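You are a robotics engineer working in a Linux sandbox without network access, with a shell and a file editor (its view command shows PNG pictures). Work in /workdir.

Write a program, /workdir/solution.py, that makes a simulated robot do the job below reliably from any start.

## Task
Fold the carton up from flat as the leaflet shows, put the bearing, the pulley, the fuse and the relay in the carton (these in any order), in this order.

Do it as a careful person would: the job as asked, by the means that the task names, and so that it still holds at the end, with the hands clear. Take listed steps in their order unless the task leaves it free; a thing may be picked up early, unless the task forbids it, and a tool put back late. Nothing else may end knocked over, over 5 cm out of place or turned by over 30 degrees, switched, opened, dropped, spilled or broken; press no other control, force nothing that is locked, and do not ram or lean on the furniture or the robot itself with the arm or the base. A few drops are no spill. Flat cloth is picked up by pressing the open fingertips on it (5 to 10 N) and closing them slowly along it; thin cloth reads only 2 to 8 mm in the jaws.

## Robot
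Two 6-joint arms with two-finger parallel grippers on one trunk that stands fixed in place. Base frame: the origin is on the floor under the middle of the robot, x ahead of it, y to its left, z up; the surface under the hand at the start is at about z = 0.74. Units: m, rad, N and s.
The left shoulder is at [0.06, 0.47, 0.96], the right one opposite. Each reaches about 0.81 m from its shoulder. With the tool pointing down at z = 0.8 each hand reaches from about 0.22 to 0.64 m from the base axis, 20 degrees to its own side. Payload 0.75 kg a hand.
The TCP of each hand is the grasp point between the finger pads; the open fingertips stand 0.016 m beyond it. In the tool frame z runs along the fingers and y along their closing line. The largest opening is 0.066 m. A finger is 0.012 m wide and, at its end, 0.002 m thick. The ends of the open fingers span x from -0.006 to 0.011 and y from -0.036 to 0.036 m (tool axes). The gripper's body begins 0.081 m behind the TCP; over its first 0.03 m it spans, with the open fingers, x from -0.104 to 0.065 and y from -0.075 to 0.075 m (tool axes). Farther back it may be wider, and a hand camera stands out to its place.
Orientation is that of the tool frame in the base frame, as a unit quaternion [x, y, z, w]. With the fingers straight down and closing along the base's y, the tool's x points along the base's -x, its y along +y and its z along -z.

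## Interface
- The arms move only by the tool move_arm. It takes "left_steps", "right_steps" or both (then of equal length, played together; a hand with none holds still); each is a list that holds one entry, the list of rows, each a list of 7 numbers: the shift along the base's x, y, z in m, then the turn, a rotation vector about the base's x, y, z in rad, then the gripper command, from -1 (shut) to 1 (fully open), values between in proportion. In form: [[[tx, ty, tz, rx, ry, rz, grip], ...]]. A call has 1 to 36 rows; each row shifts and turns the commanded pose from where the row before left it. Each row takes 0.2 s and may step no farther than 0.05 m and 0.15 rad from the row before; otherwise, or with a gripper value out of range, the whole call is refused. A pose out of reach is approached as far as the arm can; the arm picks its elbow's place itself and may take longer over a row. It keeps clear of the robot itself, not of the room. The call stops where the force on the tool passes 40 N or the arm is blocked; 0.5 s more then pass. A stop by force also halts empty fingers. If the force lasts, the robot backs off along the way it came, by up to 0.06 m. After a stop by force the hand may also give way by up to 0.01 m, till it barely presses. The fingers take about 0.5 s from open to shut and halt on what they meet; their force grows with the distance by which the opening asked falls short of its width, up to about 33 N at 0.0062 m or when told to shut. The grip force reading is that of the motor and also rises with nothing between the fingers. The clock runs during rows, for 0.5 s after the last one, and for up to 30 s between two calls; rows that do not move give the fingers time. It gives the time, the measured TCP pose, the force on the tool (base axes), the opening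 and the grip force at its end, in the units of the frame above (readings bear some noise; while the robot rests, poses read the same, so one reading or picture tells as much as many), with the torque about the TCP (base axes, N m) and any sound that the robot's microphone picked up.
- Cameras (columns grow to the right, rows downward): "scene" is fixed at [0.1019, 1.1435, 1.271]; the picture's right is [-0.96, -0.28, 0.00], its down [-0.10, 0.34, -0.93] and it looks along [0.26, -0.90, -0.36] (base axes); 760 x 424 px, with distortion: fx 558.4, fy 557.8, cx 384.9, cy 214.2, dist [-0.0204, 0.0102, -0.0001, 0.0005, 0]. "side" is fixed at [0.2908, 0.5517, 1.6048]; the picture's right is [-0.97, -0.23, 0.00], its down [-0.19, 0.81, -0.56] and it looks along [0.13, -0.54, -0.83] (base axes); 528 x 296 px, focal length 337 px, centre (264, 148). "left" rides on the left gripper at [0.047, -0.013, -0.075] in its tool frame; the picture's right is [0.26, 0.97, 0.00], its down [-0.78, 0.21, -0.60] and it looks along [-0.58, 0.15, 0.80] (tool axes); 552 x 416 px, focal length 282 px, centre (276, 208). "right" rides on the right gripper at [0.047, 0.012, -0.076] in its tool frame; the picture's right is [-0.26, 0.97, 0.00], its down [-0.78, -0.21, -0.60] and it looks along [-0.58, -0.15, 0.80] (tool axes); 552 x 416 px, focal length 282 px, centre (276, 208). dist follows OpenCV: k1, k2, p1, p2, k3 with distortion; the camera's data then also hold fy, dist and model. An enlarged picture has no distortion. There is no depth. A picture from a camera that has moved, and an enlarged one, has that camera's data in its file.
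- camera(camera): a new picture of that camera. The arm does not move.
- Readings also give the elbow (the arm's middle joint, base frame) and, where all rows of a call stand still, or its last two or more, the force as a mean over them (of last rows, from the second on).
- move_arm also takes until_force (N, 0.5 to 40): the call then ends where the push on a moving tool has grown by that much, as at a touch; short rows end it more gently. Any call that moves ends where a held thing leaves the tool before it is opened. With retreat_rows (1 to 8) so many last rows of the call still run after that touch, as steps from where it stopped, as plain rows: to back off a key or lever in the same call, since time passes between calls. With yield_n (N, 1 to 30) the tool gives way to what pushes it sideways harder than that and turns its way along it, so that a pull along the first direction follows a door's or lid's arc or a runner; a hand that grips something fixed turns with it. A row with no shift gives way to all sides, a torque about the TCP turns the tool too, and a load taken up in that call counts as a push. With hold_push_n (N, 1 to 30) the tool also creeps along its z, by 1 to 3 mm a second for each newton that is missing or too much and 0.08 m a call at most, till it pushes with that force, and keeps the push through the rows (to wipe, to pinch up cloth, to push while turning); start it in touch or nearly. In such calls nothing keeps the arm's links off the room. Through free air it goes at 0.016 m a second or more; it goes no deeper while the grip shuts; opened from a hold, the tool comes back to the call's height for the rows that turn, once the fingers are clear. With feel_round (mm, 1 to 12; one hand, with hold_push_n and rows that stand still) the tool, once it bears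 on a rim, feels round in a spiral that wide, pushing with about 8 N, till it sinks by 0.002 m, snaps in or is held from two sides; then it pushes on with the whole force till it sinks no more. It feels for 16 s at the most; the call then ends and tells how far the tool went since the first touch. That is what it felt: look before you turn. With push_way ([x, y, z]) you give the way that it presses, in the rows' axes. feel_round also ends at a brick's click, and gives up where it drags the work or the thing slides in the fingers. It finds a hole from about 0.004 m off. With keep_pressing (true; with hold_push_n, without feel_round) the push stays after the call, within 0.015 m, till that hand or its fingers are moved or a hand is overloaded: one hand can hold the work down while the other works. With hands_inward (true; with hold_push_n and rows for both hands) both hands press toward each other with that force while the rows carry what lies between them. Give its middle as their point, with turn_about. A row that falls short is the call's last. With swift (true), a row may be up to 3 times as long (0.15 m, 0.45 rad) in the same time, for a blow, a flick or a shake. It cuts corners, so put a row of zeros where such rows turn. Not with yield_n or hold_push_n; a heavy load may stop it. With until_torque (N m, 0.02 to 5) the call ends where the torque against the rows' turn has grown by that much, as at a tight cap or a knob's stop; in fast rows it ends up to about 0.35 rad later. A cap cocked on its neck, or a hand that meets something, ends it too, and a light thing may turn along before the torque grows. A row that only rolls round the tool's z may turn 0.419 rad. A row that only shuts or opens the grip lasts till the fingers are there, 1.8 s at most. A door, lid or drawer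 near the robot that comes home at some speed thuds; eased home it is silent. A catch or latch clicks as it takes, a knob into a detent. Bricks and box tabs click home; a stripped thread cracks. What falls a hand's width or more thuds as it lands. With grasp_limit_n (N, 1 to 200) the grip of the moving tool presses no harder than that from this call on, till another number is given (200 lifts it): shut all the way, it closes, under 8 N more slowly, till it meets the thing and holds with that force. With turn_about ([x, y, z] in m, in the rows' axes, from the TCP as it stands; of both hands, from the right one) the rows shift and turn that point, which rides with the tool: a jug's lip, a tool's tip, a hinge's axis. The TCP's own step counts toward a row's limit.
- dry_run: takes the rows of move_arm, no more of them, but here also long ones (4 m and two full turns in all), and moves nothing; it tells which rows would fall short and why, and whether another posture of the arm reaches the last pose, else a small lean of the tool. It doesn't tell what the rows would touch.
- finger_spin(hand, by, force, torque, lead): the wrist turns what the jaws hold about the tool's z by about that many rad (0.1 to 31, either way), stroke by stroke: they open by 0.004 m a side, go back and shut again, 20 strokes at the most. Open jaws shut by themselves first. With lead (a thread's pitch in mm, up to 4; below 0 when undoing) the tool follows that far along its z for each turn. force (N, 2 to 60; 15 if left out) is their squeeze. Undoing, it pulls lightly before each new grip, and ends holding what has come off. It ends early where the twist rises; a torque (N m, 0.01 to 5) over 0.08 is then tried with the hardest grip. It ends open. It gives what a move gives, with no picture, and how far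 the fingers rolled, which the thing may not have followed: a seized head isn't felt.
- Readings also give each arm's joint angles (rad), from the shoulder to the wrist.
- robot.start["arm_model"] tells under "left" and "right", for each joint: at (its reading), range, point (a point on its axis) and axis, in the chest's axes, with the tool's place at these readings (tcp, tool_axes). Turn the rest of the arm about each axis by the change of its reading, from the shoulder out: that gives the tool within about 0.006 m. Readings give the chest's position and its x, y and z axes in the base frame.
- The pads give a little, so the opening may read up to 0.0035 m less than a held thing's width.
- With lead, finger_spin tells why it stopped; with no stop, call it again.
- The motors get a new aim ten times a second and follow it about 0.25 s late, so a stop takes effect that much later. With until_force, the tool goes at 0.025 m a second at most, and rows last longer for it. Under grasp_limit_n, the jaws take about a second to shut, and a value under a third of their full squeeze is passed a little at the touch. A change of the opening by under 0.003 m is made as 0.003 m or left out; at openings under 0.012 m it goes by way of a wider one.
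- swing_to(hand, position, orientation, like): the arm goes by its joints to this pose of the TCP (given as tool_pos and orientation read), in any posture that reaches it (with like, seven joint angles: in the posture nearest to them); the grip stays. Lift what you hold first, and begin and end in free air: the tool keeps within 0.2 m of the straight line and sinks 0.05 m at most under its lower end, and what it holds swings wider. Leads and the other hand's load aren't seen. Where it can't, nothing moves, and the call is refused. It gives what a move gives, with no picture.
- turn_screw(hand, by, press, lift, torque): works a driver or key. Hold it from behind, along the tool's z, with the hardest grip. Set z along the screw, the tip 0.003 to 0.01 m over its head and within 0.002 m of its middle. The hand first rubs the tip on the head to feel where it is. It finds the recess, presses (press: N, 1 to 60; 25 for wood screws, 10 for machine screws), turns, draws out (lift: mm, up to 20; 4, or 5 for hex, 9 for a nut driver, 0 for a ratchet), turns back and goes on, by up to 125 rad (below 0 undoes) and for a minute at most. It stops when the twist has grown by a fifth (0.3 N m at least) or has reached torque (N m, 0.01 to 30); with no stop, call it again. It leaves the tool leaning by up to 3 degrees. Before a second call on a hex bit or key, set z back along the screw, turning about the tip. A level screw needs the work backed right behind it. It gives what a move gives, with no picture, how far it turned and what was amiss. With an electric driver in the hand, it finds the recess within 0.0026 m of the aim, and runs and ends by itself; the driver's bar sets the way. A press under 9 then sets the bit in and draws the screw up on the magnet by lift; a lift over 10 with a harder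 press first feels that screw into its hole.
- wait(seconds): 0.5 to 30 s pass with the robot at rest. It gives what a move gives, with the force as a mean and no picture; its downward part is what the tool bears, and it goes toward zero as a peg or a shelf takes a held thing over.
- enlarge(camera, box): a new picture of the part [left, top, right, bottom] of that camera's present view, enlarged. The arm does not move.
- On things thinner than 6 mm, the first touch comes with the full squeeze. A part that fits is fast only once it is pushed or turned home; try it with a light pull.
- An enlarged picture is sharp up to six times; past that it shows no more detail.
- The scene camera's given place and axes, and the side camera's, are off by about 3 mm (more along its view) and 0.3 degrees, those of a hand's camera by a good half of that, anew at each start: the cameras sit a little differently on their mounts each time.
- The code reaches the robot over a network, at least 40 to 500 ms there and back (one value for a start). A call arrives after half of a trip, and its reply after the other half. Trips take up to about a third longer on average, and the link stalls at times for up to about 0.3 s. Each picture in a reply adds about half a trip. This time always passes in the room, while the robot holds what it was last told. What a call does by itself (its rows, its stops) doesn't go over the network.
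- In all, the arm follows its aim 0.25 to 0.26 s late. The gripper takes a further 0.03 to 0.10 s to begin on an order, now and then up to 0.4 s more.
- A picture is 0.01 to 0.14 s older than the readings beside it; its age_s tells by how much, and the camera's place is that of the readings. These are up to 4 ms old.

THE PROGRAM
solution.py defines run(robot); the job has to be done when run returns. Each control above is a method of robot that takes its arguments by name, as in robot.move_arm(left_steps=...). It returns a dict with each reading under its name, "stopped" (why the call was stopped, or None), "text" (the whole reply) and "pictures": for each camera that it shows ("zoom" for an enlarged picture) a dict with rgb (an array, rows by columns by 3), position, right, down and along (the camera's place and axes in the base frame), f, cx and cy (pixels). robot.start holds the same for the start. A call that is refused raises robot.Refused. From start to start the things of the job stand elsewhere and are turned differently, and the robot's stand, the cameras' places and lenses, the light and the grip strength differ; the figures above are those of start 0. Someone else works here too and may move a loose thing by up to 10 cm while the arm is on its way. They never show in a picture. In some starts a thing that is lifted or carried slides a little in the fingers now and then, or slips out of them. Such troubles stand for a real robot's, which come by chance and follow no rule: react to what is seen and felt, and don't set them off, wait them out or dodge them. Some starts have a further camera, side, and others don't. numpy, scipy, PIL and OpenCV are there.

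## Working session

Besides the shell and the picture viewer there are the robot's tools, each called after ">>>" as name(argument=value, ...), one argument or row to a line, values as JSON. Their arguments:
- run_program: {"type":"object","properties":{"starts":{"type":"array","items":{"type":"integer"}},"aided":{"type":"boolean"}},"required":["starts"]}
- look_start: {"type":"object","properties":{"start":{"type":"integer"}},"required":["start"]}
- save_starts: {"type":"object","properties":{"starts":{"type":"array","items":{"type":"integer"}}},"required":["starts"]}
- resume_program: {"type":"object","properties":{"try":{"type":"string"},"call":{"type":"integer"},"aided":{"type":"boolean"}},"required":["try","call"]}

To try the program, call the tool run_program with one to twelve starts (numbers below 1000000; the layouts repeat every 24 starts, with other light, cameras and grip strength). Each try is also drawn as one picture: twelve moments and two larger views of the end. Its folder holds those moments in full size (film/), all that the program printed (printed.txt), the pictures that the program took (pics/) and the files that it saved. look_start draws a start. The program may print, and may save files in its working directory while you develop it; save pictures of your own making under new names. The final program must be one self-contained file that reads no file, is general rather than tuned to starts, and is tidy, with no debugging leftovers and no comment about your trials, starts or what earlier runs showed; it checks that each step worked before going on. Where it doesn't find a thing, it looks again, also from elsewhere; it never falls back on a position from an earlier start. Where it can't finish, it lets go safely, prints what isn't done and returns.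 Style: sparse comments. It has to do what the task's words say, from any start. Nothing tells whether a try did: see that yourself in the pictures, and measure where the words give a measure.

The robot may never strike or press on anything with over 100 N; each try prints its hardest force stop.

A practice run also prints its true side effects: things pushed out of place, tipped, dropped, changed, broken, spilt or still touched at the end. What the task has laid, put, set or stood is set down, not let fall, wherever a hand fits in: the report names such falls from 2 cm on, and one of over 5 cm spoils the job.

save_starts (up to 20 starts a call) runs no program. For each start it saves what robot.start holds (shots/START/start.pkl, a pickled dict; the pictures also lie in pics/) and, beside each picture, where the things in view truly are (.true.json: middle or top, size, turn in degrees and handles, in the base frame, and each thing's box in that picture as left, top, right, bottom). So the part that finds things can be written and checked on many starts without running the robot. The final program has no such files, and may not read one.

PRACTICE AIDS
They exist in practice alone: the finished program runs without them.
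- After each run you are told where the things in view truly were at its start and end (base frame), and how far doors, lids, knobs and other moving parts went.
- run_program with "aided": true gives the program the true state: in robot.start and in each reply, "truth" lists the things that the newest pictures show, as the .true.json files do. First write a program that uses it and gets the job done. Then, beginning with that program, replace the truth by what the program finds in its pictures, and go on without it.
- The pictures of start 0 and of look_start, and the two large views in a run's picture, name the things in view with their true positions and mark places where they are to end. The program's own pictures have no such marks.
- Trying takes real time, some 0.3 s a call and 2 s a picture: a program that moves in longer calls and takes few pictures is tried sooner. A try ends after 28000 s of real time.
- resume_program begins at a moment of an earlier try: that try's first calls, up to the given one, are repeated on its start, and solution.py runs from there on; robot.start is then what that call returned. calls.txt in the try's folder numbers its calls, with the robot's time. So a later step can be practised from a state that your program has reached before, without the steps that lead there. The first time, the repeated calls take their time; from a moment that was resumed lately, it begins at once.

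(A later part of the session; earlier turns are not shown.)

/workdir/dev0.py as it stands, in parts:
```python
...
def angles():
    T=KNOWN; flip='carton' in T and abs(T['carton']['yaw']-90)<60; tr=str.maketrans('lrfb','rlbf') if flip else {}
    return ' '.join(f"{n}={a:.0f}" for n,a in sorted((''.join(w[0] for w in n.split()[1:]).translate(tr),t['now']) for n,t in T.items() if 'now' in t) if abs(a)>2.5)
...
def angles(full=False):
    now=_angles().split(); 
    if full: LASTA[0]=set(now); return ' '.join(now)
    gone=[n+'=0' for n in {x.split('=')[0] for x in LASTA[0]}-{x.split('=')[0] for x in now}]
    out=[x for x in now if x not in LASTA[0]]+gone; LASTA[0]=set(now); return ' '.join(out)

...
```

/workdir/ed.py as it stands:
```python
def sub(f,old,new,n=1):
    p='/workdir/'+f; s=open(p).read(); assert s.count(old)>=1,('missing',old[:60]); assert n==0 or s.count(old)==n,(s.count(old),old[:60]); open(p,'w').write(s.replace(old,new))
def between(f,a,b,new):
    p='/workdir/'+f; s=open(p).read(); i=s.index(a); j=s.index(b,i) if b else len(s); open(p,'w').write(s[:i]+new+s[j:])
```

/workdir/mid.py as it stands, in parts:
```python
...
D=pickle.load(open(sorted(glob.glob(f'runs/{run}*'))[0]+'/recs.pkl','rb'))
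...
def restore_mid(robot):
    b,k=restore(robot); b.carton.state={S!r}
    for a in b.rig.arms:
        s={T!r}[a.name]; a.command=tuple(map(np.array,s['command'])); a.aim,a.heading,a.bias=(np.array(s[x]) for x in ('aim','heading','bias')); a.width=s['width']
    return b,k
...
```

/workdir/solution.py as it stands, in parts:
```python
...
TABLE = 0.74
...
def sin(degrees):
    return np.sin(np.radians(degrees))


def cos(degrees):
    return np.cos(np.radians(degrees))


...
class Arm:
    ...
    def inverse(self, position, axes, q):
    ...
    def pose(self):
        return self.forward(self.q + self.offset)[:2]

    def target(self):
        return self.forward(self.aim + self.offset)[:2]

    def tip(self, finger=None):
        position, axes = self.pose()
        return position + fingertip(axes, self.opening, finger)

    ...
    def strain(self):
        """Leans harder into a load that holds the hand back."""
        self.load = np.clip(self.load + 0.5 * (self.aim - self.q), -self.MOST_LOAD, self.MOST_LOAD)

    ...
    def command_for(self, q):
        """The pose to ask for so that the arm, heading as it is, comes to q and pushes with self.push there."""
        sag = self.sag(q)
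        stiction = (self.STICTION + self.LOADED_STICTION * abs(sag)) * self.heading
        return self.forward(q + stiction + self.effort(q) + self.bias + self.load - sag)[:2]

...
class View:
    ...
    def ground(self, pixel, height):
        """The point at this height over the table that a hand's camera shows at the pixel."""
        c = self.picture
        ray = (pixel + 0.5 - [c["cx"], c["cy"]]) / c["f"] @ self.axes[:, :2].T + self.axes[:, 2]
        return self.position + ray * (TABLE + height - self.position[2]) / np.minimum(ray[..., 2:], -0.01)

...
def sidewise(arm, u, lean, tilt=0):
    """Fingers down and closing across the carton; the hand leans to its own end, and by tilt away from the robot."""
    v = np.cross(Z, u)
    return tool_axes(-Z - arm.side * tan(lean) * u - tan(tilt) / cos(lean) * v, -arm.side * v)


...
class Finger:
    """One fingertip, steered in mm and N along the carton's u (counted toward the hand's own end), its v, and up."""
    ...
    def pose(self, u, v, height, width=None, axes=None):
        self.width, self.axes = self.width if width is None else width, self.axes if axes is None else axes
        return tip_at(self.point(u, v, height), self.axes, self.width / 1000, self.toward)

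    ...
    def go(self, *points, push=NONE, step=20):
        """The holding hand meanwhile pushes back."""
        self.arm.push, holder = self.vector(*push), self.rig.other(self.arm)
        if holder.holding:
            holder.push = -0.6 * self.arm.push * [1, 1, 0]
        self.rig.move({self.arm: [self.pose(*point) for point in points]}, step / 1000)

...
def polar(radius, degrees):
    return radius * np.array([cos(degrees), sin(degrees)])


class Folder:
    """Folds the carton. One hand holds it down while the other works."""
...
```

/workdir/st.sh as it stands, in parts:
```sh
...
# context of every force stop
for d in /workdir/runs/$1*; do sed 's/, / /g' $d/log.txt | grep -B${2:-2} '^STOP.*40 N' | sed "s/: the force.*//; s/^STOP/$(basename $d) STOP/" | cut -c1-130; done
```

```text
truly, at the start (base frame, m): carton middle [0.465, 0.088, 0.741], turned -101.0 degrees; bearing middle [0.316, 0.353, 0.75], turned 84.0 degrees; carton inside top [0.469, 0.088, 0.743], turned -101.0 degrees; pulley middle [0.542, 0.345, 0.755], turned -56.0 degrees; fuse middle [0.462, -0.309, 0.754], turned 44.0 degrees; relay middle [0.592, -0.282, 0.756], turned 54.0 degrees; carton right front ear middle [0.334, -0.038, 0.741], turned to 0.0 degrees (shut 90.0, open 0.0); carton right inner wall middle [0.424, -0.119, 0.741], turned to 0.0 degrees (shut 90.0, open 0.0); carton right wall top middle [0.43, -0.088, 0.741], turned to 0.0 degrees (shut 90.0, open 0.0); carton right outer wall middle [0.436, -0.056, 0.741], turned to 0.0 degrees (shut 90.0, open 0.0); carton left front ear middle [0.393, 0.256, 0.741], turned to 0.0 degrees (shut 90.0, open 0.0); carton left outer wall middle [0.495, 0.233, 0.741], turned to 0.0 degrees (shut 90.0, open 0.0); carton left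 wall top middle [0.501, 0.265, 0.741], turned to 0.0 degrees (shut 90.0, open 0.0); carton front wall middle [0.362, 0.109, 0.741], turned to 0.0 degrees (shut 90.0, open 0.0); carton left inner wall middle [0.507, 0.296, 0.741], turned to 0.0 degrees (shut 90.0, open 0.0); carton right back ear middle [0.538, -0.079, 0.741], turned to 0.0 degrees (shut 90.0, open 0.0)
truly, at the end (base frame, m): carton middle [0.403, 0.005, 0.741], turned -88.0 degrees; bearing middle [0.37, 0.064, 0.753], turned 94.0 degrees; carton inside top [0.407, 0.005, 0.743], turned -88.0 degrees; pulley middle [0.435, 0.065, 0.758], turned -48.0 degrees; fuse middle [0.403, -0.055, 0.757], turned 2.0 degrees; relay middle [0.41, 0.003, 0.759], turned 1.0 degrees; carton right wall top middle [0.407, -0.11, 0.799], turned to 92.3 degrees (shut 90.0, open 0.0); carton left wall top middle [0.4, 0.12, 0.799], turned to 91.9 degrees (shut 90.0, open 0.0); carton right outer wall middle [0.408, -0.113, 0.771], turned to 89.5 degrees (shut 90.0, open 0.0); carton left outer wall middle [0.399, 0.124, 0.771], turned to 89.5 degrees (shut 90.0, open 0.0); carton right inner wall middle [0.407, -0.106, 0.771], turned to 87.0 degrees (shut 90.0, open 0.0); carton right front ear middle [0.365, -0.111, 0.77], turned to 89.6 degrees (shut 90.0, open 0.0); carton left inner wall middle [0.4, 0.117, 0.771], turned to 87.4 degrees (shut 90.0, open 0.0); carton right back ear middle [0.45, -0.108, 0.77], turned to 89.6 degrees (shut 90.0, open 0.0); carton left back ear middle [0.442, 0.122, 0.77], turned to 89.6 degrees (shut 90.0, open 0.0); carton left front ear middle [0.357, 0.119, 0.77], turned to 89.6 degrees (shut 90.0, open 0.0)
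truly, parts that move: carton right front ear turns from 90 (shut) to 0 (open) degrees: 0 at the start, -75.8 to 90 on the way, 89.6 at the end; carton right inner wall turns from 90 (shut) to 0 (open) degrees: 0 at the start, 0 to 112 on the way, 87 at the end; carton right wall top turns from 90 (shut) to 0 (open) degrees: 0 at the start, 0 to 98.9 on the way, 92.3 at the end; carton right outer wall turns from 90 (shut) to 0 (open) degrees: 0 at the start, -2.3 to 90.5 on the way, 89.5 at the end; carton left front ear turns from 90 (shut) to 0 (open) degrees: 0 at the start, -75.8 to 90.1 on the way, 89.6 at the end; carton left outer wall turns from 90 (shut) to 0 (open) degrees: 0 at the start, -0.1 to 90.5 on the way, 89.5 at the end; carton left wall top turns from 90 (shut) to 0 (open) degrees: 0 at the start, 0 to 97.9 on the way, 91.9 at the end; carton front wall turns from 90 (shut) to 0 (open) degrees: 0 at the start, 0 to 160.5 on the way, 89.3 at the end
Trying to move the pulley aside: stopped in row 4 (left hand): the held thing left the tool.
Trying to raise the back wall: stopped in row 2 (right hand): the force on the tool passed its limit at 40 N (the readings are from after the stop).
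The carton is folded and holds all four parts.
```

View /workdir/runs/068_start162/film.png

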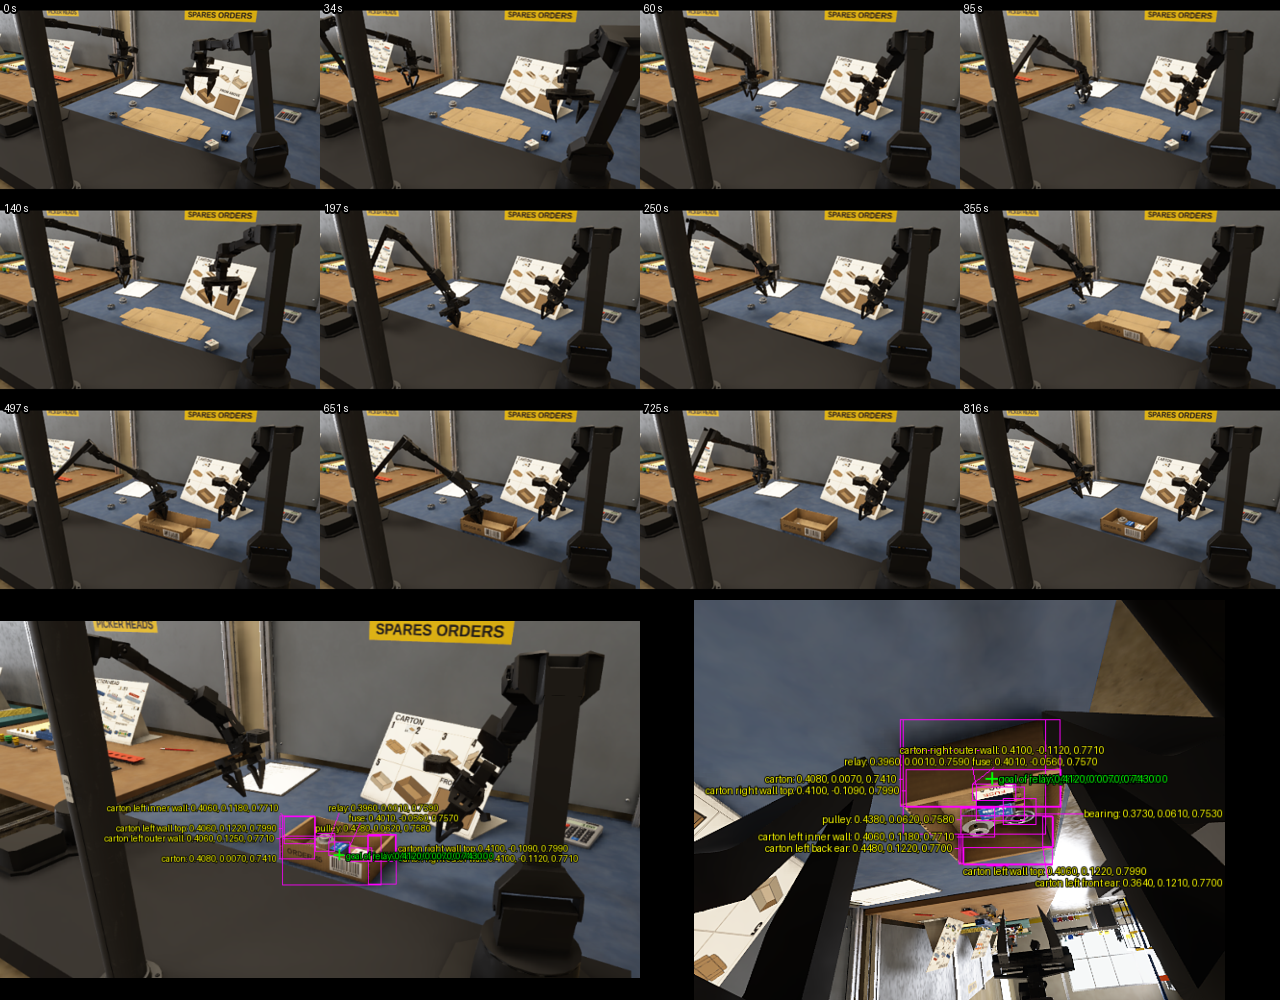

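```bash
cd /workdir; cat ow.sh tr.py; for d in runs/063_* runs/065_*; do if grep -q "STOP.*40 N" $d/log.txt; then echo $d; grep -B9 "STOP.*40 N" $d/log.txt | cut -c1-170; fi; done | head -70
```

```text
#!/bin/bash
for d in /workdir/runs/$1*; do echo -n "$(basename $d): "; sed 's/, / /g' $d/log.txt | awk '/^    \[(-40|80) /{ if (match($0,/[fb]w=[0-9]+/)) {a=substr($0,RSTART+3,RLENGTH-3)+0} else a=last; last=a; h=$7; sub(/\]/,"",h); fz=$11; sub(/\]/,"",fz); if (a>=145) printf "%d(h%s F%s) ",a,h,fz; else if ($2 ~ /100/ && $3 ~ /48/) printf "-> %d | ",a }'; echo; done
from dv import *
run,h,a,b=sys.argv[1:5]
D=pickle.load(open(sorted(glob.glob(f'runs/{run}*'))[0]+'/recs.pkl','rb')); A=Arm(D['start'],h); A.offset=[r['off'] for r in D['recs'] if r['h']==h][-1]
for t in D['trace']:
    if t[0]==h and int(a)<=t[9]<=int(b):
        p,R,J,_=A.forward(t[4]+A.offset); g=A.forward(t[3]+A.offset)[0]; c=t[2][0]+p-A.forward(t[4])[0]
        print(t[9],'%.1f'%t[1],'tcp',((p-TABLE*Z)*1e3).round(1),'aim-',((g-p)*1e3).round(1),'cmd-',((c-p)*1e3).round(1),'F',t[8][:3].round(0),'hd',t[5].astype(int),'bias',(t[6]*1e3).round().astype(int),'w%.1f'%(t[10]*1e3))
runs/063_start22
    [-40, -35, 28] at [-34, -42, 20] w45 [-13, -12, 26] 13 fw=149 lfe=-33 rfe=-34
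    [-40, -34, 25] at [-34, -40, 16] w45 [-9, -8, 23] 14 fw=158 lfe=-64 rfe=-64
    [-40, -100, 48] at [-40, -99, 47] w45 [6, 9, -7] 15 fw=84 lfe=-33 rfe=-33
105 overfold_wall right -1 -40  | 
108 look lr [438, -7] 5.4 z1.3 q0.98 n461 fw=85 rfe=-33 lfe=-32 | c=[437, -5] 5 fw=84 lfe=-33 rfe=-33
== 108 raise the back wall
108 look lr [438, -7] 5.4 z1.2 q0.98 n461 bw=0 rbe=-0 lbe=1 | c=[437, -5] 5 fw=84 lfe=-33 rfe=-33
108 look lr [438, -7] 5.4 z1.2 q0.98 n460 | c=[437, -5] 5 
  press l z6.7 v-24 F[-3, 3, 16] r0.41 r z2.8 v-46 F[-4, -4, 17] r0.41 
STOP 113 stopped in row 3 (left hand): the force on the tool passed its limit at 40 N (the readings are from after the stop); the commanded pose is now the measured one
--
  press r z2.4 v-36 F[-2, -4, 18] r0.50 fw=83
161 look l [386, -1] 1.0 z0.6 q0.96 n180 | c=[385, 2] 1 
    [80, 129, 10] at [81, 131, 12] w66 [14, -8, -4] 19 bw=21
    [80, 125, 20] at [81, 125, 24] w62 [16, -5, -6] 18 bw=34
    [80, 116, 32] at [81, 115, 35] w56 [17, -7, -6] 19 bw=50
    [80, 105, 41] at [81, 105, 42] w50 [17, -7, -6] 19 bw=61
    [80, 86, 48] at [81, 86, 49] w46 [16, -6, -5] 17 bw=81 rbe=9
    [80, 71, 50] at [82, 70, 49] w46 [16, -6, -6] 21 bw=100
    [80, 59, 47] at [82, 62, 48] w46 [14, -5, -5] 24 bw=109 rbe=8
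STOP 170 stopped in row 2 (right hand): the force on the tool passed its limit at 40 N (the readings are from after the stop); the commanded pose is now the measured one
runs/065_start125
  press r z5.8 v-35 F[-6, -8, 17] r0.50 fw=87
163 look l [394, -2] 1.6 z0.1 q0.95 n144 | c=[395, -9] 1 
    [80, 129, 10] at [82, 131, 11] w66 [14, -8, -5] 18 
    [80, 125, 21] at [82, 125, 25] w62 [12, -4, -6] 19 bw=33
    [80, 116, 32] at [82, 116, 36] w57 [17, -7, -6] 19 bw=47
    [80, 105, 41] at [83, 107, 43] w50 [18, -6, -6] 18 bw=59
    [80, 86, 48] at [83, 90, 51] w46 [16, -4, -3] 18 bw=78
    [80, 71, 50] at [82, 71, 50] w46 [11, -2, -4] 22 bw=98
    [80, 59, 47] at [82, 64, 49] w47 [11, -2, -2] 19 bw=107
STOP 172 stopped in row 2 (right hand): the force on the tool passed its limit at 40 N (the readings are from after the stop); the commanded pose is now the measured one
runs/065_start128
  press r z4.8 v-36 F[-3, -5, 17] r0.49 fw=85
181 look l [384, -1] 0.4 z-0.2 q0.94 n168 | c=[391, 1] 0 
    [80, 129, 10] at [81, 131, 8] w66 [14, -7, -6] 17 bw=19
    [80, 125, 20] at [81, 124, 22] w63 [15, -5, -6] 17 bw=34
    [80, 116, 32] at [81, 115, 32] w56 [16, -6, -7] 17 bw=47
    [80, 105, 41] at [81, 104, 41] w50 [16, -7, -6] 18 bw=62
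    [80, 86, 48] at [81, 85, 47] w46 [17, -6, -3] 16 bw=81
    [80, 71, 50] at [81, 70, 48] w46 [16, -6, -7] 21 bw=100
    [80, 59, 47] at [82, 62, 46] w46 [15, -5, -6] 17 bw=110
STOP 190 stopped in row 2 (right hand): the force on the tool passed its limit at 40 N (the readings are from after the stop); the commanded pose is now the measured one
runs/065_start131
== 16 look over the table
25 survey p0.98[50, 31] b0.89[45, 40] p0.89[49, -37] b0.88[45, 40] r0.75[37, -32]
edge 0.288
== 25 move the bearing aside
27 confirm bearing [452, 405] 0 | [455, 407, 750] 85
== 27 move the pulley aside
29 confirm pulley [499, 308] 0 | [501, 310, 755] 110
32 pick pulley tip [498, 309, 4] lean 0 w48.4 [1, -1, 4]
39 down [562, 423, 4] local [-460, 128] w48.4 [-2, 0, 15]
STOP 40 stopped in row 2 (left hand): the force on the tool passed its limit at 40 N (the readings are from after the stop); the commanded pose is now the measured one
runs/065_start133
  press r z4.1 v-34 F[-4, -6, 17] r0.50 fw=88
166 look l [394, -2] 1.6 z0.4 q0.95 n183 | c=[395, -5] 1 
    [80, 129, 10] at [79, 131, 12] w66 [13, -7, -6] 18 bw=20
    [80, 125, 20] at [79, 125, 24] w64 [15, -6, -6] 19 bw=33
    [80, 116, 32] at [79, 115, 36] w56 [17, -6, -7] 20 bw=48
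    [80, 105, 41] at [79, 105, 44] w50 [18, -7, -7] 18 bw=61
    [80, 86, 48] at [80, 86, 51] w46 [16, -5, -3] 19 bw=81
    [80, 71, 50] at [79, 69, 51] w46 [14, -6, -4] 21 bw=100 rbe=9
    [80, 59, 47] at [80, 61, 50] w47 [12, -5, -4] 22 bw=110 rbe=8
STOP 175 stopped in row 2 (right hand): the force on the tool passed its limit at 40 N (the readings are from after the stop); the commanded pose is now the measured one
```

```bash
cd /workdir; for d in runs/063_* runs/065_*; do echo -n "$(basename $d) "; grep -m1 -A4 "^    \[80, 71, 50\]" $d/log.txt | sed -e 's/^ *\[80, [0-9]*, [0-9]*\] at //' -e 's/ w4[0-9]//' -e 's/, /,/g' -e 's/stopped in row/r/' -e 's/: the force.*//' | tr '\n' '|' | cut -c1-250; echo; done; grep -B3 -A3 "flatten_ear" runs/065_start125/log.txt | cut -c1-150
```

```text
063_start17 [82,71,50] [14,-5,-4] 22 bw=98|[82,62,48] [15,-5,-3] 23 bw=108|[81,48,39] [4,2,5] 18 bw=130 rbe=0|[82,44,35] [14,-8,2] 19 bw=137 lbe=-4 rbe=-3|[82,41,31] [12,-6,9] 17 bw=142 lbe=-15 rbe=-16|

063_start18 [83,71,47] [18,-7,-8] 21 bw=100|[83,63,46] [16,-6,-6] 20 bw=111 rbe=8|[83,51,40] [6,2,3] 16 bw=127 rbe=0|[82,46,36] [12,-4,2] 15 bw=136|[82,43,32] [12,-6,6] 14 bw=141 lbe=-12 rbe=-13|

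063_start20 [81,70,50] [16,-5,-3] 22 bw=101|[82,61,49] [16,-4,-2] 23 bw=111 rbe=8|[80,46,37] [6,0,6] 15 bw=134 rbe=0|[80,44,35] [13,-8,4] 15 bw=137 lbe=-4 rbe=-4|[80,41,32] [10,-6,10] 15 bw=142 lbe=-14 rbe=-16|

063_start22 [82,70,49] [16,-6,-6] 21 bw=100|[82,62,48] [14,-5,-5] 24 bw=109 rbe=8|STOP 170 r 2 (right hand)|PRINT Trying to raise the back wall: r 2 (right hand)|177 look lr [358,-5] 8.8 z0.6 q0.97 n426 bw=62 rbe=10 lbe=1 | c=[356,-3] 9 bw=62 fw=83 lfe=-32 rbe=9

063_start23 [81,70,50] [14,-3,-3] 18 bw=99|[81,62,49] [15,-4,-2] 20 bw=108|[80,45,37] [2,2,5] 18 bw=134 rbe=0|[80,43,35] [12,-8,3] 17 bw=137 lbe=-4 rbe=-3|[80,41,32] [11,-8,10] 14 bw=142 lbe=-14 rbe=-16|

063_start4 [82,71,50] [14,-4,-4] 18 bw=99|[82,63,48] [16,-5,-2] 21 bw=109|[81,46,37] [1,3,6] 19 bw=134 rbe=0|[81,45,35] [13,-7,4] 18 bw=137 lbe=-4 rbe=-4|[81,41,32] [11,-7,10] 17 bw=142 lbe=-15 rbe=-16|

065_start120 [82,71,48] [16,-5,-7] 18 bw=101|[83,62,46] [16,-6,-6] 22 bw=112 rbe=8|[81,49,40] [5,1,5] 16 bw=130 rbe=0|[81,45,36] [15,-9,1] 16 bw=136 lbe=-3 rbe=-3|[81,43,33] [10,-6,10] 16 bw=141 lbe=-12 rbe=-12|

065_start121 [82,70,48] [17,-6,-7] 21 bw=102 rbe=8|[83,62,47] [16,-5,-4] 22 bw=111|[82,48,39] [5,2,5] 18 bw=131 rbe=0|[82,45,35] [14,-6,4] 16 bw=137 lbe=-4 rbe=-4|[82,42,32] [13,-7,7] 16 bw=142 lbe=-16 rbe=-17|

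065_start122 [81,69,49] [15,-6,-4] 15 bw=99|[82,62,48] [15,-5,-2] 17 bw=108 rbe=8|[80,46,37] [2,2,5] 17 bw=133 rbe=0|[81,45,34] [14,-9,3] 16 bw=136 lbe=-3 rbe=-3|[80,43,30] [14,-9,9] 17 bw=142 lbe=-13 rbe=-14|

065_start123 [81,70,49] [14,-3,-2] 24 bw=100|[81,61,48] [14,-4,-4] 21 bw=111|[81,46,36] [5,0,6] 18 bw=135 rbe=0|[81,44,35] [14,-8,4] 17 bw=138 lbe=-5 rbe=-5|[81,41,32] [12,-8,10] 15 bw=143 lbe=-17 rbe=-18|

065_start125 [82,71,50] [11,-2,-4] 22 bw=98|[82,64,49] [11,-2,-2] 19 bw=107|STOP 172 r 2 (right hand)|PRINT Trying to raise the back wall: r 2 (right hand)|179 look lr [367,-9] 8.6 z0.1 q0.92 n358 bw=63 rbe=10 lbe=0 | c=[367,-14] 8 bw=65 fw=86 lfe=-35 rbe=9 rfe=-

065_start126 [80,69,50] [16,-6,-3] 19 bw=100|[81,63,49] [12,-4,-1] 18 bw=108 rbe=8|[80,45,36] [4,1,6] 19 bw=134 rbe=0|[80,44,35] [15,-11,2] 17 bw=136 lbe=-3 rbe=-3|[80,42,32] [11,-9,10] 18 bw=141 lbe=-12 rbe=-13|

065_start127 [80,70,49] [14,-6,-5] 20 bw=99|[81,61,48] [15,-6,-5] 18 bw=110 rbe=8|[81,47,39] [1,2,6] 15 bw=130 rbe=0|[81,44,35] [10,-7,4] 16 bw=136 lbe=-3|[81,41,32] [10,-8,9] 16 bw=142 lbe=-13 rbe=-14|

065_start128 [81,70,48] [16,-6,-7] 21 bw=100|[82,62,46] [15,-5,-6] 17 bw=110|STOP 190 r 2 (right hand)|PRINT Trying to raise the back wall: r 2 (right hand)|197 look lr [358,-7] 7.5 z0.7 q0.98 n370 bw=61 rbe=10 lbe=-0 | c=[365,-3] 7 bw=61 fw=85 lfe=-35 rbe=9 rfe=

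065_start129 [80,70,50] [16,-6,-5] 19 bw=100|[81,62,49] [14,-4,-1] 19 bw=110 rbe=8|[80,46,37] [4,1,5] 14 bw=134 rbe=0|[80,44,35] [14,-9,2] 14 bw=137 lbe=-4 rbe=-4|[80,42,32] [10,-8,9] 15 bw=142 lbe=-13 rbe=-14|

065_start130 [82,70,50] [15,-5,-4] 18 bw=100|[83,61,48] [14,-5,-1] 19 bw=112|[80,46,37] [4,2,6] 15 bw=134 rbe=0|[80,44,35] [13,-8,4] 16 bw=138 lbe=-5 rbe=-5|[80,41,32] [10,-6,11] 16 bw=143 lbe=-16 rbe=-18|

065_start131 [80,70,50] [14,-4,-3] 21 bw=100|[81,62,48] [12,-4,-3] 21 bw=111|[80,47,37] [6,0,5] 14 bw=134 rbe=0|[80,45,35] [13,-8,2] 15 bw=138 lbe=-6 rbe=-5|[80,42,32] [13,-9,9] 13 bw=143 lbe=-17 rbe=-18|

065_start133 [79,69,51] [14,-6,-4] 21 bw=100 rbe=9|[80,61,50] [12,-5,-4] 22 bw=110 rbe=8|STOP 175 r 2 (right hand)|PRINT Trying to raise the back wall: r 2 (right hand)|182 look lr [378,-3] 6.2 z0.6 q0.97 n433 bw=64 rbe=9 lbe=-0 | c=[378,-6] 6 bw=64 fw=88 lfe=-36

96 look lr [441, 0] 1.5 z0.4 q0.95 n402 fw=15 rfe=25 | c=[443, -6] 1 fw=16 rfe=24
    [171, -91, 1] at [169, -90, 4] w0 [1, 0, 15]  fw=12 rfe=0
    [163, -83, 31] at [163, -85, 29] w0 [-1, -1, -7]  rfe=9
99 flatten_ear right -1  | 
101 look r [442, -1] 1.1 z-0.1 q0.98 n192 fw=12 rfe=9 | c=[442, -7] 1 fw=12 rfe=9
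  press l z5.7 v43 F[-7, 5, 16] r0.51 
106 look r [444, -2] 1.0 z-0.2 q0.95 n181 | c=[444, -8] 0 
--
153 look lr [391, -5] 0.9 z0.0 q0.95 n359 bw=25 rbe=23 | c=[392, -11] 0 bw=24 fw=88 lfe=-36 rbe=25 rfe=-36
    [171, 91, 3] at [169, 90, 4] w0 [-10, -5, 8]  bw=18 rbe=0
    [163, 78, 31] at [163, 79, 30] w0 [10, 6, -6]  rbe=9
156 flatten_ear right 1  | 
158 look r [393, -7] 1.6 z0.1 q0.99 n184 bw=18 rbe=8 | c=[393, -12] 1 bw=18 fw=88 lfe=-36 rbe=9 rfe=-36
  press r z5.8 v-35 F[-6, -8, 17] r0.50 fw=87
163 look l [394, -2] 1.6 z0.1 q0.95 n144 | c=[395, -9] 1 
```

```bash
cd /workdir; grep -A22 "STOP 172" runs/065_start125/log.txt | cut -c1-170; python3 tr.py 065_start125 right 169 172 | cut -c1-200;  python3 tr.py 065_start125 left 169 172 | cut -c1-200; python3 cl.py 065_start125 | tail -5
```

```text
STOP 172 stopped in row 2 (right hand): the force on the tool passed its limit at 40 N (the readings are from after the stop); the commanded pose is now the measured one
PRINT Trying to raise the back wall: stopped in row 2 (right hand): the force on the tool passed its limit at 40 N (the readings are from after the stop).
179 look lr [367, -9] 8.6 z0.1 q0.92 n358 bw=63 rbe=10 lbe=0 | c=[367, -14] 8 bw=65 fw=86 lfe=-35 rbe=9 rfe=-36
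179 look lr [367, -9] 8.6 z0.1 q0.90 n359 | c=[367, -14] 8 
  press l z4.8 v44 F[-2, 2, 16] r0.40 r z4.6 v7 F[-5, -4, 17] r0.41 
187 look lr [393, 4] -1.0 z0.4 q0.94 n372 | c=[393, -2] -2 
  press r z5.7 v-34 F[-5, -7, 17] r0.51 bw=64
193 look l [395, 10] -1.0 z0.2 q0.97 n146 | c=[396, 3] -2 
    [80, 95, 10] at [80, 96, 11] w66 [12, -7, -7] 17 
    [80, 86, 48] at [76, 76, 44] w45 [14, -7, -7] 17 bw=92
    [80, 71, 50] at [76, 68, 47] w46 [16, -8, -7] 15 bw=103
    [80, 59, 47] at [79, 59, 47] w46 [13, -6, -6] 17 bw=113 row=-3
    [80, 49, 41] at [79, 49, 43] w45 [4, -1, 7] 15 bw=125 row=0 rbe=0
    [80, 42, 36] at [83, 46, 35] w46 [12, -10, 1] 16 bw=135
    [80, 38, 32] at [83, 43, 32] w45 [11, -8, 10] 17 bw=139 lbe=-8 rbe=-8
    [80, 35, 28] at [83, 40, 28] w44 [3, -3, 23] 15 bw=146 lbe=-22 rbe=-23
    [80, 34, 25] at [83, 38, 25] w44 [4, -3, 23] 16 bw=151 lbe=-41 rbe=-41
    [80, 33, 23] at [83, 35, 20] w44 [5, -5, 22] 15 bw=158 lbe=-63 rbe=-68
    [80, 100, 48] at [81, 98, 48] w45 [-12, 7, 2] 17 bw=88 lbe=-30
205 overfold_wall left 1 80  | 
208 look lr [395, 7] -0.4 z1.1 q0.96 n443 bw=87 rbe=-31 lbe=-29 | c=[396, 1] -1 bw=88 fw=86 lbe=-30 lfe=-35 rbe=-32 rfe=-36
== 208 fold the left front ear in
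208 look lr [395, 7] -0.4 z1.1 q0.96 n443 lfe=-36 | c=[396, 1] -1 bw=88 fw=86 lbe=-30 lfe=-35 rbe=-32 rfe=-36
169 284.8 tcp [357.4  32.5  21.2] aim- [-1.  -3.5 -0.1] cmd- [14.4 -8.9 -2.5] F [-6. -6. 16.] hd [ 1  1 -1  1 -1 -1] bias [ -6   0 -11   0  14  -3] w0.0
170 286.1 tcp [357.4  32.6  21.2] aim- [-1.  -3.6 -0.1] cmd- [16.1 -9.7 -2.2] F [-11. -11.  16.] hd [ 1  1 -1  1 -1 -1] bias [ -6   0 -11   0  14  -3] w0.0
171 287.2 tcp [357.4  32.8  21.5] aim- [-1.  -3.8 -0.4] cmd- [14.9 -9.4 -2.7] F [-7. -7. 17.] hd [ 1  1 -1  1 -1 -1] bias [ -6   0 -11   0  14  -3] w0.0
172 288.6 tcp [357.3  33.2  21.8] aim- [-0.9 -4.2 -0.7] cmd- [12.8 -8.9 -3.4] F [2. 3. 0.] hd [ 1  1 -1  1 -1 -1] bias [ -6   0 -11   0  14  -3] w10.0
169 284.8 tcp [459.8  90.7  69.6] aim- [-2.6 -3.  -2.6] cmd- [-15.7 -19.3  16.5] F [16. -4. -3.] hd [ 1 -1  1  1 -1 -1] bias [-4 -2  1  9  6 -7] w46.2
170 286.1 tcp [442.5  89.6  69.9] aim- [ 0.4 -1.8 -0. ] cmd- [-18.3 -19.   14.9] F [11. -2. -4.] hd [ 1 -1  1  1  1 -1] bias [-4 -2  1  9  6 -7] w46.4
171 287.2 tcp [435.7  90.4  69.6] aim- [-3.6 -2.5 -2.3] cmd- [-21.  -18.8  11. ] F [11. -2. -2.] hd [ 1 -1  1  1  1 -1] bias [-4 -2  1  9  6 -7] w46.8
172 288.6 tcp [425.7  88.8  60.1] aim- [-3.4 -0.8  1.9] cmd- [-23.9 -13.4  -2.9] F [1. 1. 1.] hd [ 1  1  1  1  1 -1] bias [-4 -2  1  9  6 -7] w45.5
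```

```bash
cd /workdir; cat mid.py; cat y3.py; grep "^== .*back wall" runs/065_start125/log.txt runs/065_start128/log.txt runs/065_start133/log.txt runs/063_start22/log.txt; sed -n 160,175p runs/065_start125/calls.txt; sed -n 1,45p dev0.py | cut -c1-260
```

```text
# usage: mid.py RUN stepcall call body.py : like mkr, but the arms' commands are those after `call`
import sys,glob,pickle,numpy as np,subprocess
run,step,call,body=sys.argv[1],sys.argv[2],int(sys.argv[3]),sys.argv[4]
D=pickle.load(open(sorted(glob.glob(f'runs/{run}*'))[0]+'/recs.pkl','rb'))
T={t[0]:dict(command=[t[2][0].tolist(),t[2][1].tolist()],aim=t[3].tolist(),heading=t[5].tolist(),bias=t[6].tolist(),width=float(t[10])) for t in D['trace'] if t[9]==call}
S={k:float(v) for k,v in [r for r in D['recs'] if r['n']<call][-1]['state'].items()}
open('y_m.py','w').write(f'''
def restore_mid(robot):
    b,k=restore(robot); b.carton.state={S!r}
    for a in b.rig.arms:
        s={T!r}[a.name]; a.command=tuple(map(np.array,s['command'])); a.aim,a.heading,a.bias=(np.array(s[x]) for x in ('aim','heading','bias')); a.width=s['width']
    return b,k
'''+open(body).read())
subprocess.run(['python3','mkr.py',run,step,'y_m.py'],stdout=subprocess.DEVNULL)
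def run(robot):
    b,k=restore_mid(robot); rig=b.rig; arm=rig.right; arm.width=0
    def shot(n):
        for cam in 'scene','left':
            r=robot.camera(camera=cam); KNOWN.update({t['name']:t for t in r.get('truth',[])})
            cv2.imwrite(f'my_{n}_{cam}.png',r['pictures'][cam]['rgb'][...,::-1])
        log(n,mm(arm.tip()-TABLE*Z),tpose(),tp('relay'),'w%.1f'%(arm.opening*1e3))
    shot(0)
    point=k.room_for(k.parts[2])+0.01*Z; axes=k.upright(arm,point,b.carton.v)[0]; position=tip_at(point,axes,0)[0]
    p0,a0=arm.target(); p1=np.r_[position[:2],p0[2]]; tw=turn_of(axes@a0.T)
    for i,t in enumerate((0.35,0.55,0.7,0.85,1)):
        rig.move({arm:[(p0+t*(p1-p0),turn(t*tw)@a0,None)]},0.03); shot(i+1)
runs/065_start125/log.txt:== 123 raise the back wall
runs/065_start128/log.txt:== 135 raise the back wall
runs/065_start133/log.txt:== 126 raise the back wall
runs/063_start22/log.txt:== 108 raise the back wall
160 272.5 s move_arm
161 273.4 s move_arm
162 274.9 s move_arm
163 275.1 s camera
164 278.5 s move_arm
165 279.4 s move_arm
166 280.7 s move_arm
167 282.0 s move_arm
168 283.3 s move_arm
169 284.8 s move_arm
170 286.1 s move_arm
171 287.2 s move_arm
172 288.6 s move_arm
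173 290.1 s move_arm
174 292.6 s move_arm
175 294.2 s move_arm


# ---- dev shim
import pickle,time,sys
LOG=open('log.txt','w'); RECS=[]; TRACE=[]; KNOWN={}; CALLS=[0]; VERBOSE=[1]; STATES={}
def log(*a):
    print(*[np.round(x,4).tolist() if isinstance(x,(np.ndarray,list,tuple,float,np.floating)) else x for x in a],file=LOG,flush=True)
_print=print
def print(*a,**k):
    if 'file' not in k: _print('PRINT',*a,file=LOG,flush=True)
    _print(*a,**k)
def mm(x): return np.round(np.asarray(x)*1000).astype(int).tolist()
def angles():
    T=KNOWN; flip='carton' in T and abs(T['carton']['yaw']-90)<60; tr=str.maketrans('lrfb','rlbf') if flip else {}
    return ' '.join(f"{n}={a:.0f}" for n,a in sorted((''.join(w[0] for w in n.split()[1:]).translate(tr),t['now']) for n,t in T.items() if 'now' in t) if abs(a)>2.5)
def tpose():
    t=KNOWN.get('carton'); return f"c={mm(t['centre'][:2])} {t['yaw']%180-90:.0f}"+(f" tilt{t['tilt']}" if t['tilt'] else '') if t else ''
def short(k): return 'xlr'[0]*0+(k if isinstance(k,str) else {'wall':lambda:'xbf'[k[1]]+'w','ear':lambda:'xrl'[k[1]]+'xbf'[k[2]]+'e'}.get(k[0],lambda:'xrl'[k[1]]+{'outer':'ow','top':'wt','inner':'iw'}[k[0]])())
_take=Rig.take
def take(s,r):
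    CALLS[0]+=1; KNOWN.update({t['name']:t for t in r.get('truth',[])}); s.last=r; _take(s,r)
    if r['stopped']: log('STOP',CALLS[0],r['stopped'])
    ex=[l for l in r['text'].split('\n') if l.startswith('heard')]
    if ex: log('  TXT',CALLS[0],*ex)
    for a in s.arms: TRACE.append((a.name,r['t'],a.command,a.aim.copy(),a.q.copy(),a.heading.copy(),a.bias.copy(),np.array(a.push),np.r_[a.force,r[a.name+'_wrist_torque']],CALLS[0],a.opening))
    return r
Rig.take=take
def view(s,arm):
    r=s.robot.camera(camera=arm.name); CALLS[0]+=1; KNOWN.update({t['name']:t for t in r.get('truth',[])}); v=View(r['pictures'][arm.name],arm)
    RECS.append(dict(n=CALLS[0],h=arm.name,pic=v.picture,q=arm.q.copy(),reading=arm.reading,off=arm.offset.copy(),mount=arm.mount.copy(),truth=dict(KNOWN),opening=arm.opening,state=dict(B[0].carton.state))); return v
Rig.view=view
B=[None]; P=[None]
def wrap(cls,name,after=None,before=None):
    f=getattr(cls,name)
    def g(s,*a,**k):
        if before: before(s,*a,**k)
        r=f(s,*a,**k)
        if after: after(s,r,*a,**k)
        return r
    setattr(cls,name,g)
def nm(a): return [getattr(x,'name',x) for x in a]
def at(f):
    p=f.carton.local(f.arm.tip(f.toward))*1000; return np.round([p[0]*f.arm.side,p[1],p[2]-f.ground*1000]).astype(int).tolist()
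def fgo(f,r,*pts,**k):
    if VERBOSE[0]>1: h=f.rig.other(f.arm); h=h if h.holding else None; log('   ',np.round(pts[-1][:3]).astype(int).tolist(),'at',at(f),'w%.0f'%(f.arm.opening*1e3),f.arm.force.round().astype(int).tolist(),int(norm(h.force)) if h else '',angles())
```

```bash
cd /workdir; python3 - <<'E'
from ed import *
sub('mid.py',"width=float(t[10]))","width=float(t[10]),push=t[7].tolist())")
sub('mid.py',"a.width=s['width']\n","a.width=s['width']; a.push=np.array(s['push'])\n        off,a.offset=a.offset,np.zeros(6); a.load=a.inverse(*a.command,a.aim)-a.inverse(*a.command_for(a.aim),a.aim); a.offset=off\n")
E
cat > y4.py <<'E'
def run(robot):
    b,k=restore_mid(robot); rig=b.rig; arm=rig.left; h=rig.right; h.holding=True; sv=1; u=80; VERBOSE[0]=1
    F=Folder(b); F.ground[arm]=GROUND
    finger=Finger(F,arm,sidewise(arm,b.carton.u,33,sv*8),45,(0,sv))
    log('load',(arm.load*1e3).round(1),(h.load*1e3).round(1))
    def behind(angle):
        out, up = polar(np.interp(angle, [125, 160], [46, 48]), angle) + polar(2, angle - 90)
        tilt = sv * np.interp(angle, [80, 130], [8, 15])
        return u, sv * (77 + out), up + 4.5, 45, sidewise(arm, b.carton.u, 33, tilt)
    def show(a):
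        t=KNOWN['carton']
        log(a,at(finger),arm.force.round().astype(int).tolist(),'H',((h.tip()-TABLE*Z)*1e3).round(1),h.force.round().astype(int).tolist(),angles(True),np.round(t['centre'],4),t['tilt'])
    for i,angle in enumerate((105,110,114,118,121,124,127,130)):
        finger.go(behind(angle),push=(0,-sv*8*sin(angle),4*cos(angle)),step=6)
        if angle in (114,): arm.strain()
        r=robot.camera(camera='scene'); KNOWN.update({t['name']:t for t in r.get('truth',[])})
        r=robot.camera(camera='right'); KNOWN.update({t['name']:t for t in r.get('truth',[])})
        show(angle)
E
sed -i '1i GROUND=0.002' y4.py; grep "press l" runs/065_start125/log.txt | head -8 | cut -c1-100; python3 mid.py 065_start125 123 170 y4.py; python3 -m py_compile solution.py; python3 cl.py 065_start125; cat cl.py | head -30
```

```text
  press l z4.2 v-47 F[-3, 2, 16] r0.41 r z4.6 v-42 F[-7, -6, 18] r0.43 
  press l z4.9 v-104 F[-7, 9, 17] r0.37 
  press l z5.7 v43 F[-7, 5, 16] r0.51 
  press l z4.8 v-42 F[-2, 4, 16] r0.41 r z4.5 v-48 F[-3, -5, 17] r0.41 
  press l z4.3 v96 F[-10, 6, 17] r0.51 
  press l z4.8 v44 F[-2, 2, 16] r0.40 r z4.6 v7 F[-5, -4, 17] r0.41 
  press l z5.8 v-57 F[-4, 6, 18] r0.44 
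  press l z5.1 v52 F[-4, 4, 18] r0.52 
from dv import *
from scipy.optimize import nnls
def box(x,y,z): return np.array(list(itertools.product(x,y,z)))/1000
def hand(w):
    h=w*500; P={}
    for s in SIDES: P['fing%d'%s]=np.r_[box((-1,9),(s*h,s*(h+2)),[16]),box((-30,28),(s*(h+3),s*(h+33)),[-56,-74])]
    P['rail']=box((-30,30),(-75,75),(-74,-100))
    P['body']=box((-32,32),(-32,32),(-100,-200))
    P['lump']=box((-21,21),(-22,22),(-28,0))@turn(np.radians(25)*Y).T+[-0.0825,0,-0.101]
    P['mount']=box((-75,-30),(-16,16),(-115,-135))
    P['cam']=box((38,62),(-24,24),(-69,-92))
    return P
def dist(A,B):
    Dm=(A[:,None]-B[None]).reshape(-1,3); w,_=nnls(np.vstack([Dm.T*100,np.ones(len(Dm))*100]),np.r_[0,0,0,100]); return norm(w@Dm/w.sum())
def clear(a,b):
    H=[{k:p+v@R.T for k,v in hand(w).items()} for p,R,w in (a,b)]
    c=sorted((norm(A.mean(0)-B.mean(0)),i,j) for i,A in H[0].items() for j,B in H[1].items())[:14]
    return min((dist(H[0][i],H[1][j])*1e3,i,j) for _,i,j in c)
if __name__=='__main__':
  for run in sys.argv[2:]:
    D=load(run); A=D['arms']
    for h in A: A[h].offset=[r['off'] for r in D['recs'] if r['h']==h][-1]
    L=open(sorted(glob.glob(f'runs/{run}*'))[0]+'/log.txt').read().split('\n'); stops=[int(l.split()[1]) for l in L if l.startswith('STOP') and '40 N' in l]
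    steps=[(int(l.split()[1]),' '.join(l.split()[2:])) for l in L if l.startswith('==')]
    T=D['trace']; out=[]
    for l,r in zip(T[::2],T[1::2]):
        P=[(*A[t[0]].forward(t[4]+A[t[0]].offset)[:2],t[10]) for t in (l,r)]
        if norm(P[0][0]-P[1][0])>0.3: continue
        d=clear(*P)
        if d[0]<float(sys.argv[1]) or l[9] in stops: out.append((l[9],d))
```

>>> resume_program(
  try="065_start125",
  call=170,
  aided=true,
)

```text
start 125: the program ran to its end; ended at 298 s after 24 calls; force stops 0; side effects: carton45 is still touched; carton45 back is still touched; picture: runs/069_start125/film.png
truly, at the start (base frame, m): carton middle [0.46, 0.031, 0.741], turned -97.0 degrees; bearing middle [0.559, 0.384, 0.75], turned 68.0 degrees; carton inside top [0.464, 0.03, 0.743], turned -97.0 degrees; pulley middle [0.34, 0.299, 0.755], turned -3.0 degrees; fuse middle [0.496, -0.313, 0.754], turned -29.0 degrees; relay middle [0.734, -0.326, 0.756], turned 86.0 degrees; carton left front ear middle [0.376, 0.193, 0.741], turned to 0.0 degrees (shut 90.0, open 0.0); carton left outer wall middle [0.479, 0.177, 0.741], turned to 0.0 degrees (shut 90.0, open 0.0); carton left wall top middle [0.483, 0.209, 0.741], turned to 0.0 degrees (shut 90.0, open 0.0); carton front wall middle [0.355, 0.045, 0.741], turned to 0.0 degrees (shut 90.0, open 0.0); carton left inner wall middle [0.487, 0.241, 0.741], turned to 0.0 degrees (shut 90.0, open 0.0); carton right front ear middle [0.337, -0.104, 0.741], turned to 0.0 degrees (shut 90.0, open 0.0); carton left back ear middle [0.583, 0.166, 0.741], turned to 0.0 degrees (shut 90.0, open 0.0); carton right wall top middle [0.436, -0.147, 0.741], turned to 0.0 degrees (shut 90.0, open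 0.0); carton right inner wall middle [0.432, -0.179, 0.741], turned to 0.0 degrees (shut 90.0, open 0.0); carton right outer wall middle [0.441, -0.115, 0.741], turned to 0.0 degrees (shut 90.0, open 0.0)
truly, at the end (base frame, m): carton middle [0.396, -0.008, 0.741], turned -89.0 degrees; bearing middle [0.559, 0.384, 0.75], turned 68.0 degrees; carton inside top [0.4, -0.008, 0.743], turned -89.0 degrees; pulley middle [0.335, 0.418, 0.755], turned -4.0 degrees; fuse middle [0.489, -0.431, 0.754], turned -28.0 degrees; relay middle [0.734, -0.326, 0.756], turned 86.0 degrees; carton front wall middle [0.318, -0.009, 0.771], turned to 86.5 degrees (shut 90.0, open 0.0); carton left back ear middle [0.451, 0.143, 0.762], turned to -0.3 degrees (shut 90.0, open 0.0); carton left outer wall middle [0.393, 0.14, 0.742], turned to 0.2 degrees (shut 90.0, open 0.0); carton back wall middle [0.453, -0.006, 0.763], turned to 132.3 degrees (shut 90.0, open 0.0); carton left wall top middle [0.392, 0.172, 0.742], turned to 0.8 degrees (shut 90.0, open 0.0); carton left front ear middle [0.295, 0.133, 0.768], turned to -35.6 degrees (shut 90.0, open 0.0); carton left inner wall middle [0.391, 0.204, 0.742], turned to -0.0 degrees (shut 90.0, open 0.0); carton right outer wall middle [0.399, -0.155, 0.741], turned to -0.0 degrees (shut 90.0, open 0.0); carton right front ear middle [0.301, -0.153, 0.768], turned to -35.6 degrees (shut 90.0, open 0.0); carton right back ear middle [0.457, -0.156, 0.762], turned to 0.1 degrees (shut 90.0, open 0.0)
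truly, parts that move: carton left front ear turns from 90 (shut) to 0 (open) degrees: 0 at the start, -75 to 0.2 on the way, -35.6 at the end; carton left outer wall turns from 90 (shut) to 0 (open) degrees: 0 at the start, -0.3 to 0.7 on the way, 0.2 at the end; carton left wall top turns from 90 (shut) to 0 (open) degrees: 0 at the start, 0 to 1.1 on the way, 0.8 at the end; carton front wall turns from 90 (shut) to 0 (open) degrees: 0 at the start, 0 to 160.3 on the way, 86.5 at the end; carton left inner wall turns from 90 (shut) to 0 (open) degrees: 0 at the start, 0 to 0 on the way, -0 at the end; carton right front ear turns from 90 (shut) to 0 (open) degrees: 0 at the start, -75 to 47.5 on the way, -35.6 at the end; carton left back ear turns from 90 (shut) to 0 (open) degrees: 0 at the start, -0.3 to 0.8 on the way, -0.3 at the end; carton right wall top turns from 90 (shut) to 0 (open) degrees: 0 at the start, 0 to 1.2 on the way, 0.4 at the end
```

```bash
cd /workdir; python3 cl.py 14 065_start125 065_start128 065_start133 063_start22 065_start123 065_start130 | cut -c1-400
```

```text
## 065_start125

  raise the back wall: 172!:33fi/lu 
## 065_start128

  raise the back wall: 190!:35fi/lu 
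## 065_start133

  raise the back wall: 175!:31fi/lu 
## 063_start22

  raise the back wall: 170!:32fi/lu 
## 065_start123

## 065_start130
```

```bash
cd /workdir; cut -c1-200 runs/069_start125/log.txt
```

```text
load [7.4, 6.4, -4.0, -2.7, -2.3, 1.1] [-0.3, 22.8, 8.3, -3.6, 1.2, -3.2]
105 [84, 71, 47] [-3, 8, 5] H [357.4, 38.0, 5.5] [-11, -10, 15] bw=100 fw=87 lfe=-36 rbe=9 rfe=-36 [0.396, -0.008, 0.741] 0
110 [84, 68, 46] [9, 1, 7] H [357.4, 38.1, 5.6] [-11, -11, 17] bw=106 fw=87 lfe=-36 rbe=8 rfe=-36 [0.396, -0.008, 0.742] 0
114 [84, 62, 43] [11, 0, 6] H [357.6, 38.2, 6.0] [-11, -10, 20] bw=113 fw=87 lfe=-36 rbe=8 rfe=-36 [0.396, -0.008, 0.742] 0
118 [84, 61, 43] [7, 1, 1] H [357.4, 38.4, 6.5] [-6, -5, 17] bw=116 fw=87 lfe=-36 rbe=7 rfe=-36 [0.396, -0.008, 0.742] 0
121 [84, 56, 40] [6, 1, 2] H [357.5, 38.3, 5.7] [-5, -4, 15] bw=122 fw=87 lfe=-36 rfe=-36 [0.396, -0.008, 0.741] 0
124 [84, 53, 38] [4, 2, 3] H [357.5, 38.4, 5.7] [-5, -4, 16] bw=127 fw=87 lfe=-36 rfe=-36 [0.396, -0.008, 0.741] 0
127 [83, 52, 38] [6, 2, 3] H [357.6, 38.4, 5.7] [-5, -4, 17] bw=129 fw=87 lfe=-36 rfe=-36 [0.396, -0.008, 0.741] 0
130 [83, 49, 37] [5, 2, 4] H [357.6, 38.4, 5.7] [-6, -4, 16] bw=132 fw=86 lfe=-36 rfe=-36 [0.396, -0.008, 0.741] 0
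```

```bash
cd /workdir; python3 - <<'E'
from ed import *
sub('mid.py',"[r for r in D['recs'] if r['n']<call][-1]['state']","[r for r in D['recs'] if r['n']>call][0]['state']")
E
cat > y5.py <<'E'
def run(robot):
    b,k=restore_mid(robot); rig=b.rig; arm=rig.left; h=rig.right; h.holding=True; sv=1; u=80; VERBOSE[0]=1
    F=Folder(b); F.ground[arm]=0
    finger=Finger(F,arm,sidewise(arm,b.carton.u,33,sv*8),45,(0,sv))
    def behind(angle):
        out, up = polar(np.interp(angle, [125, 160], [46, 48]), angle) + polar(2, angle - 90)
        tilt = sv * np.interp(angle, [80, 130], [8, 15])
        return u, sv * (77 + out), up + 4.5, 45, sidewise(arm, b.carton.u, 33, tilt)
    d=arm.target()[0]-finger.pose(*behind(100))[0]; finger.ground=d[2]; log('ground',d); arm.strain()
    def show(a):
        log(a,at(finger),arm.force.round().astype(int).tolist(),arm.heading.astype(int),'H',((h.tip()-TABLE*Z)*1e3).round(1),h.force.round().astype(int).tolist(),angles(True))
    try:
        for angles_,step,strain in PLAN:
            angle=angles_[-1]
            finger.go(*map(behind,angles_),push=(0,-sv*8*sin(angle),4*cos(angle)),step=step)
            if strain: arm.strain()
            show(angle)
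    except Setback: show('stop')
E
(echo "PLAN=[((108,115),6,1),((123,130),6,1)]"; cat y5.py) > y6.py; python3 mid.py 065_start125 123 170 y6.py; python3 -m py_compile solution.py
```

```text
(no output)
```

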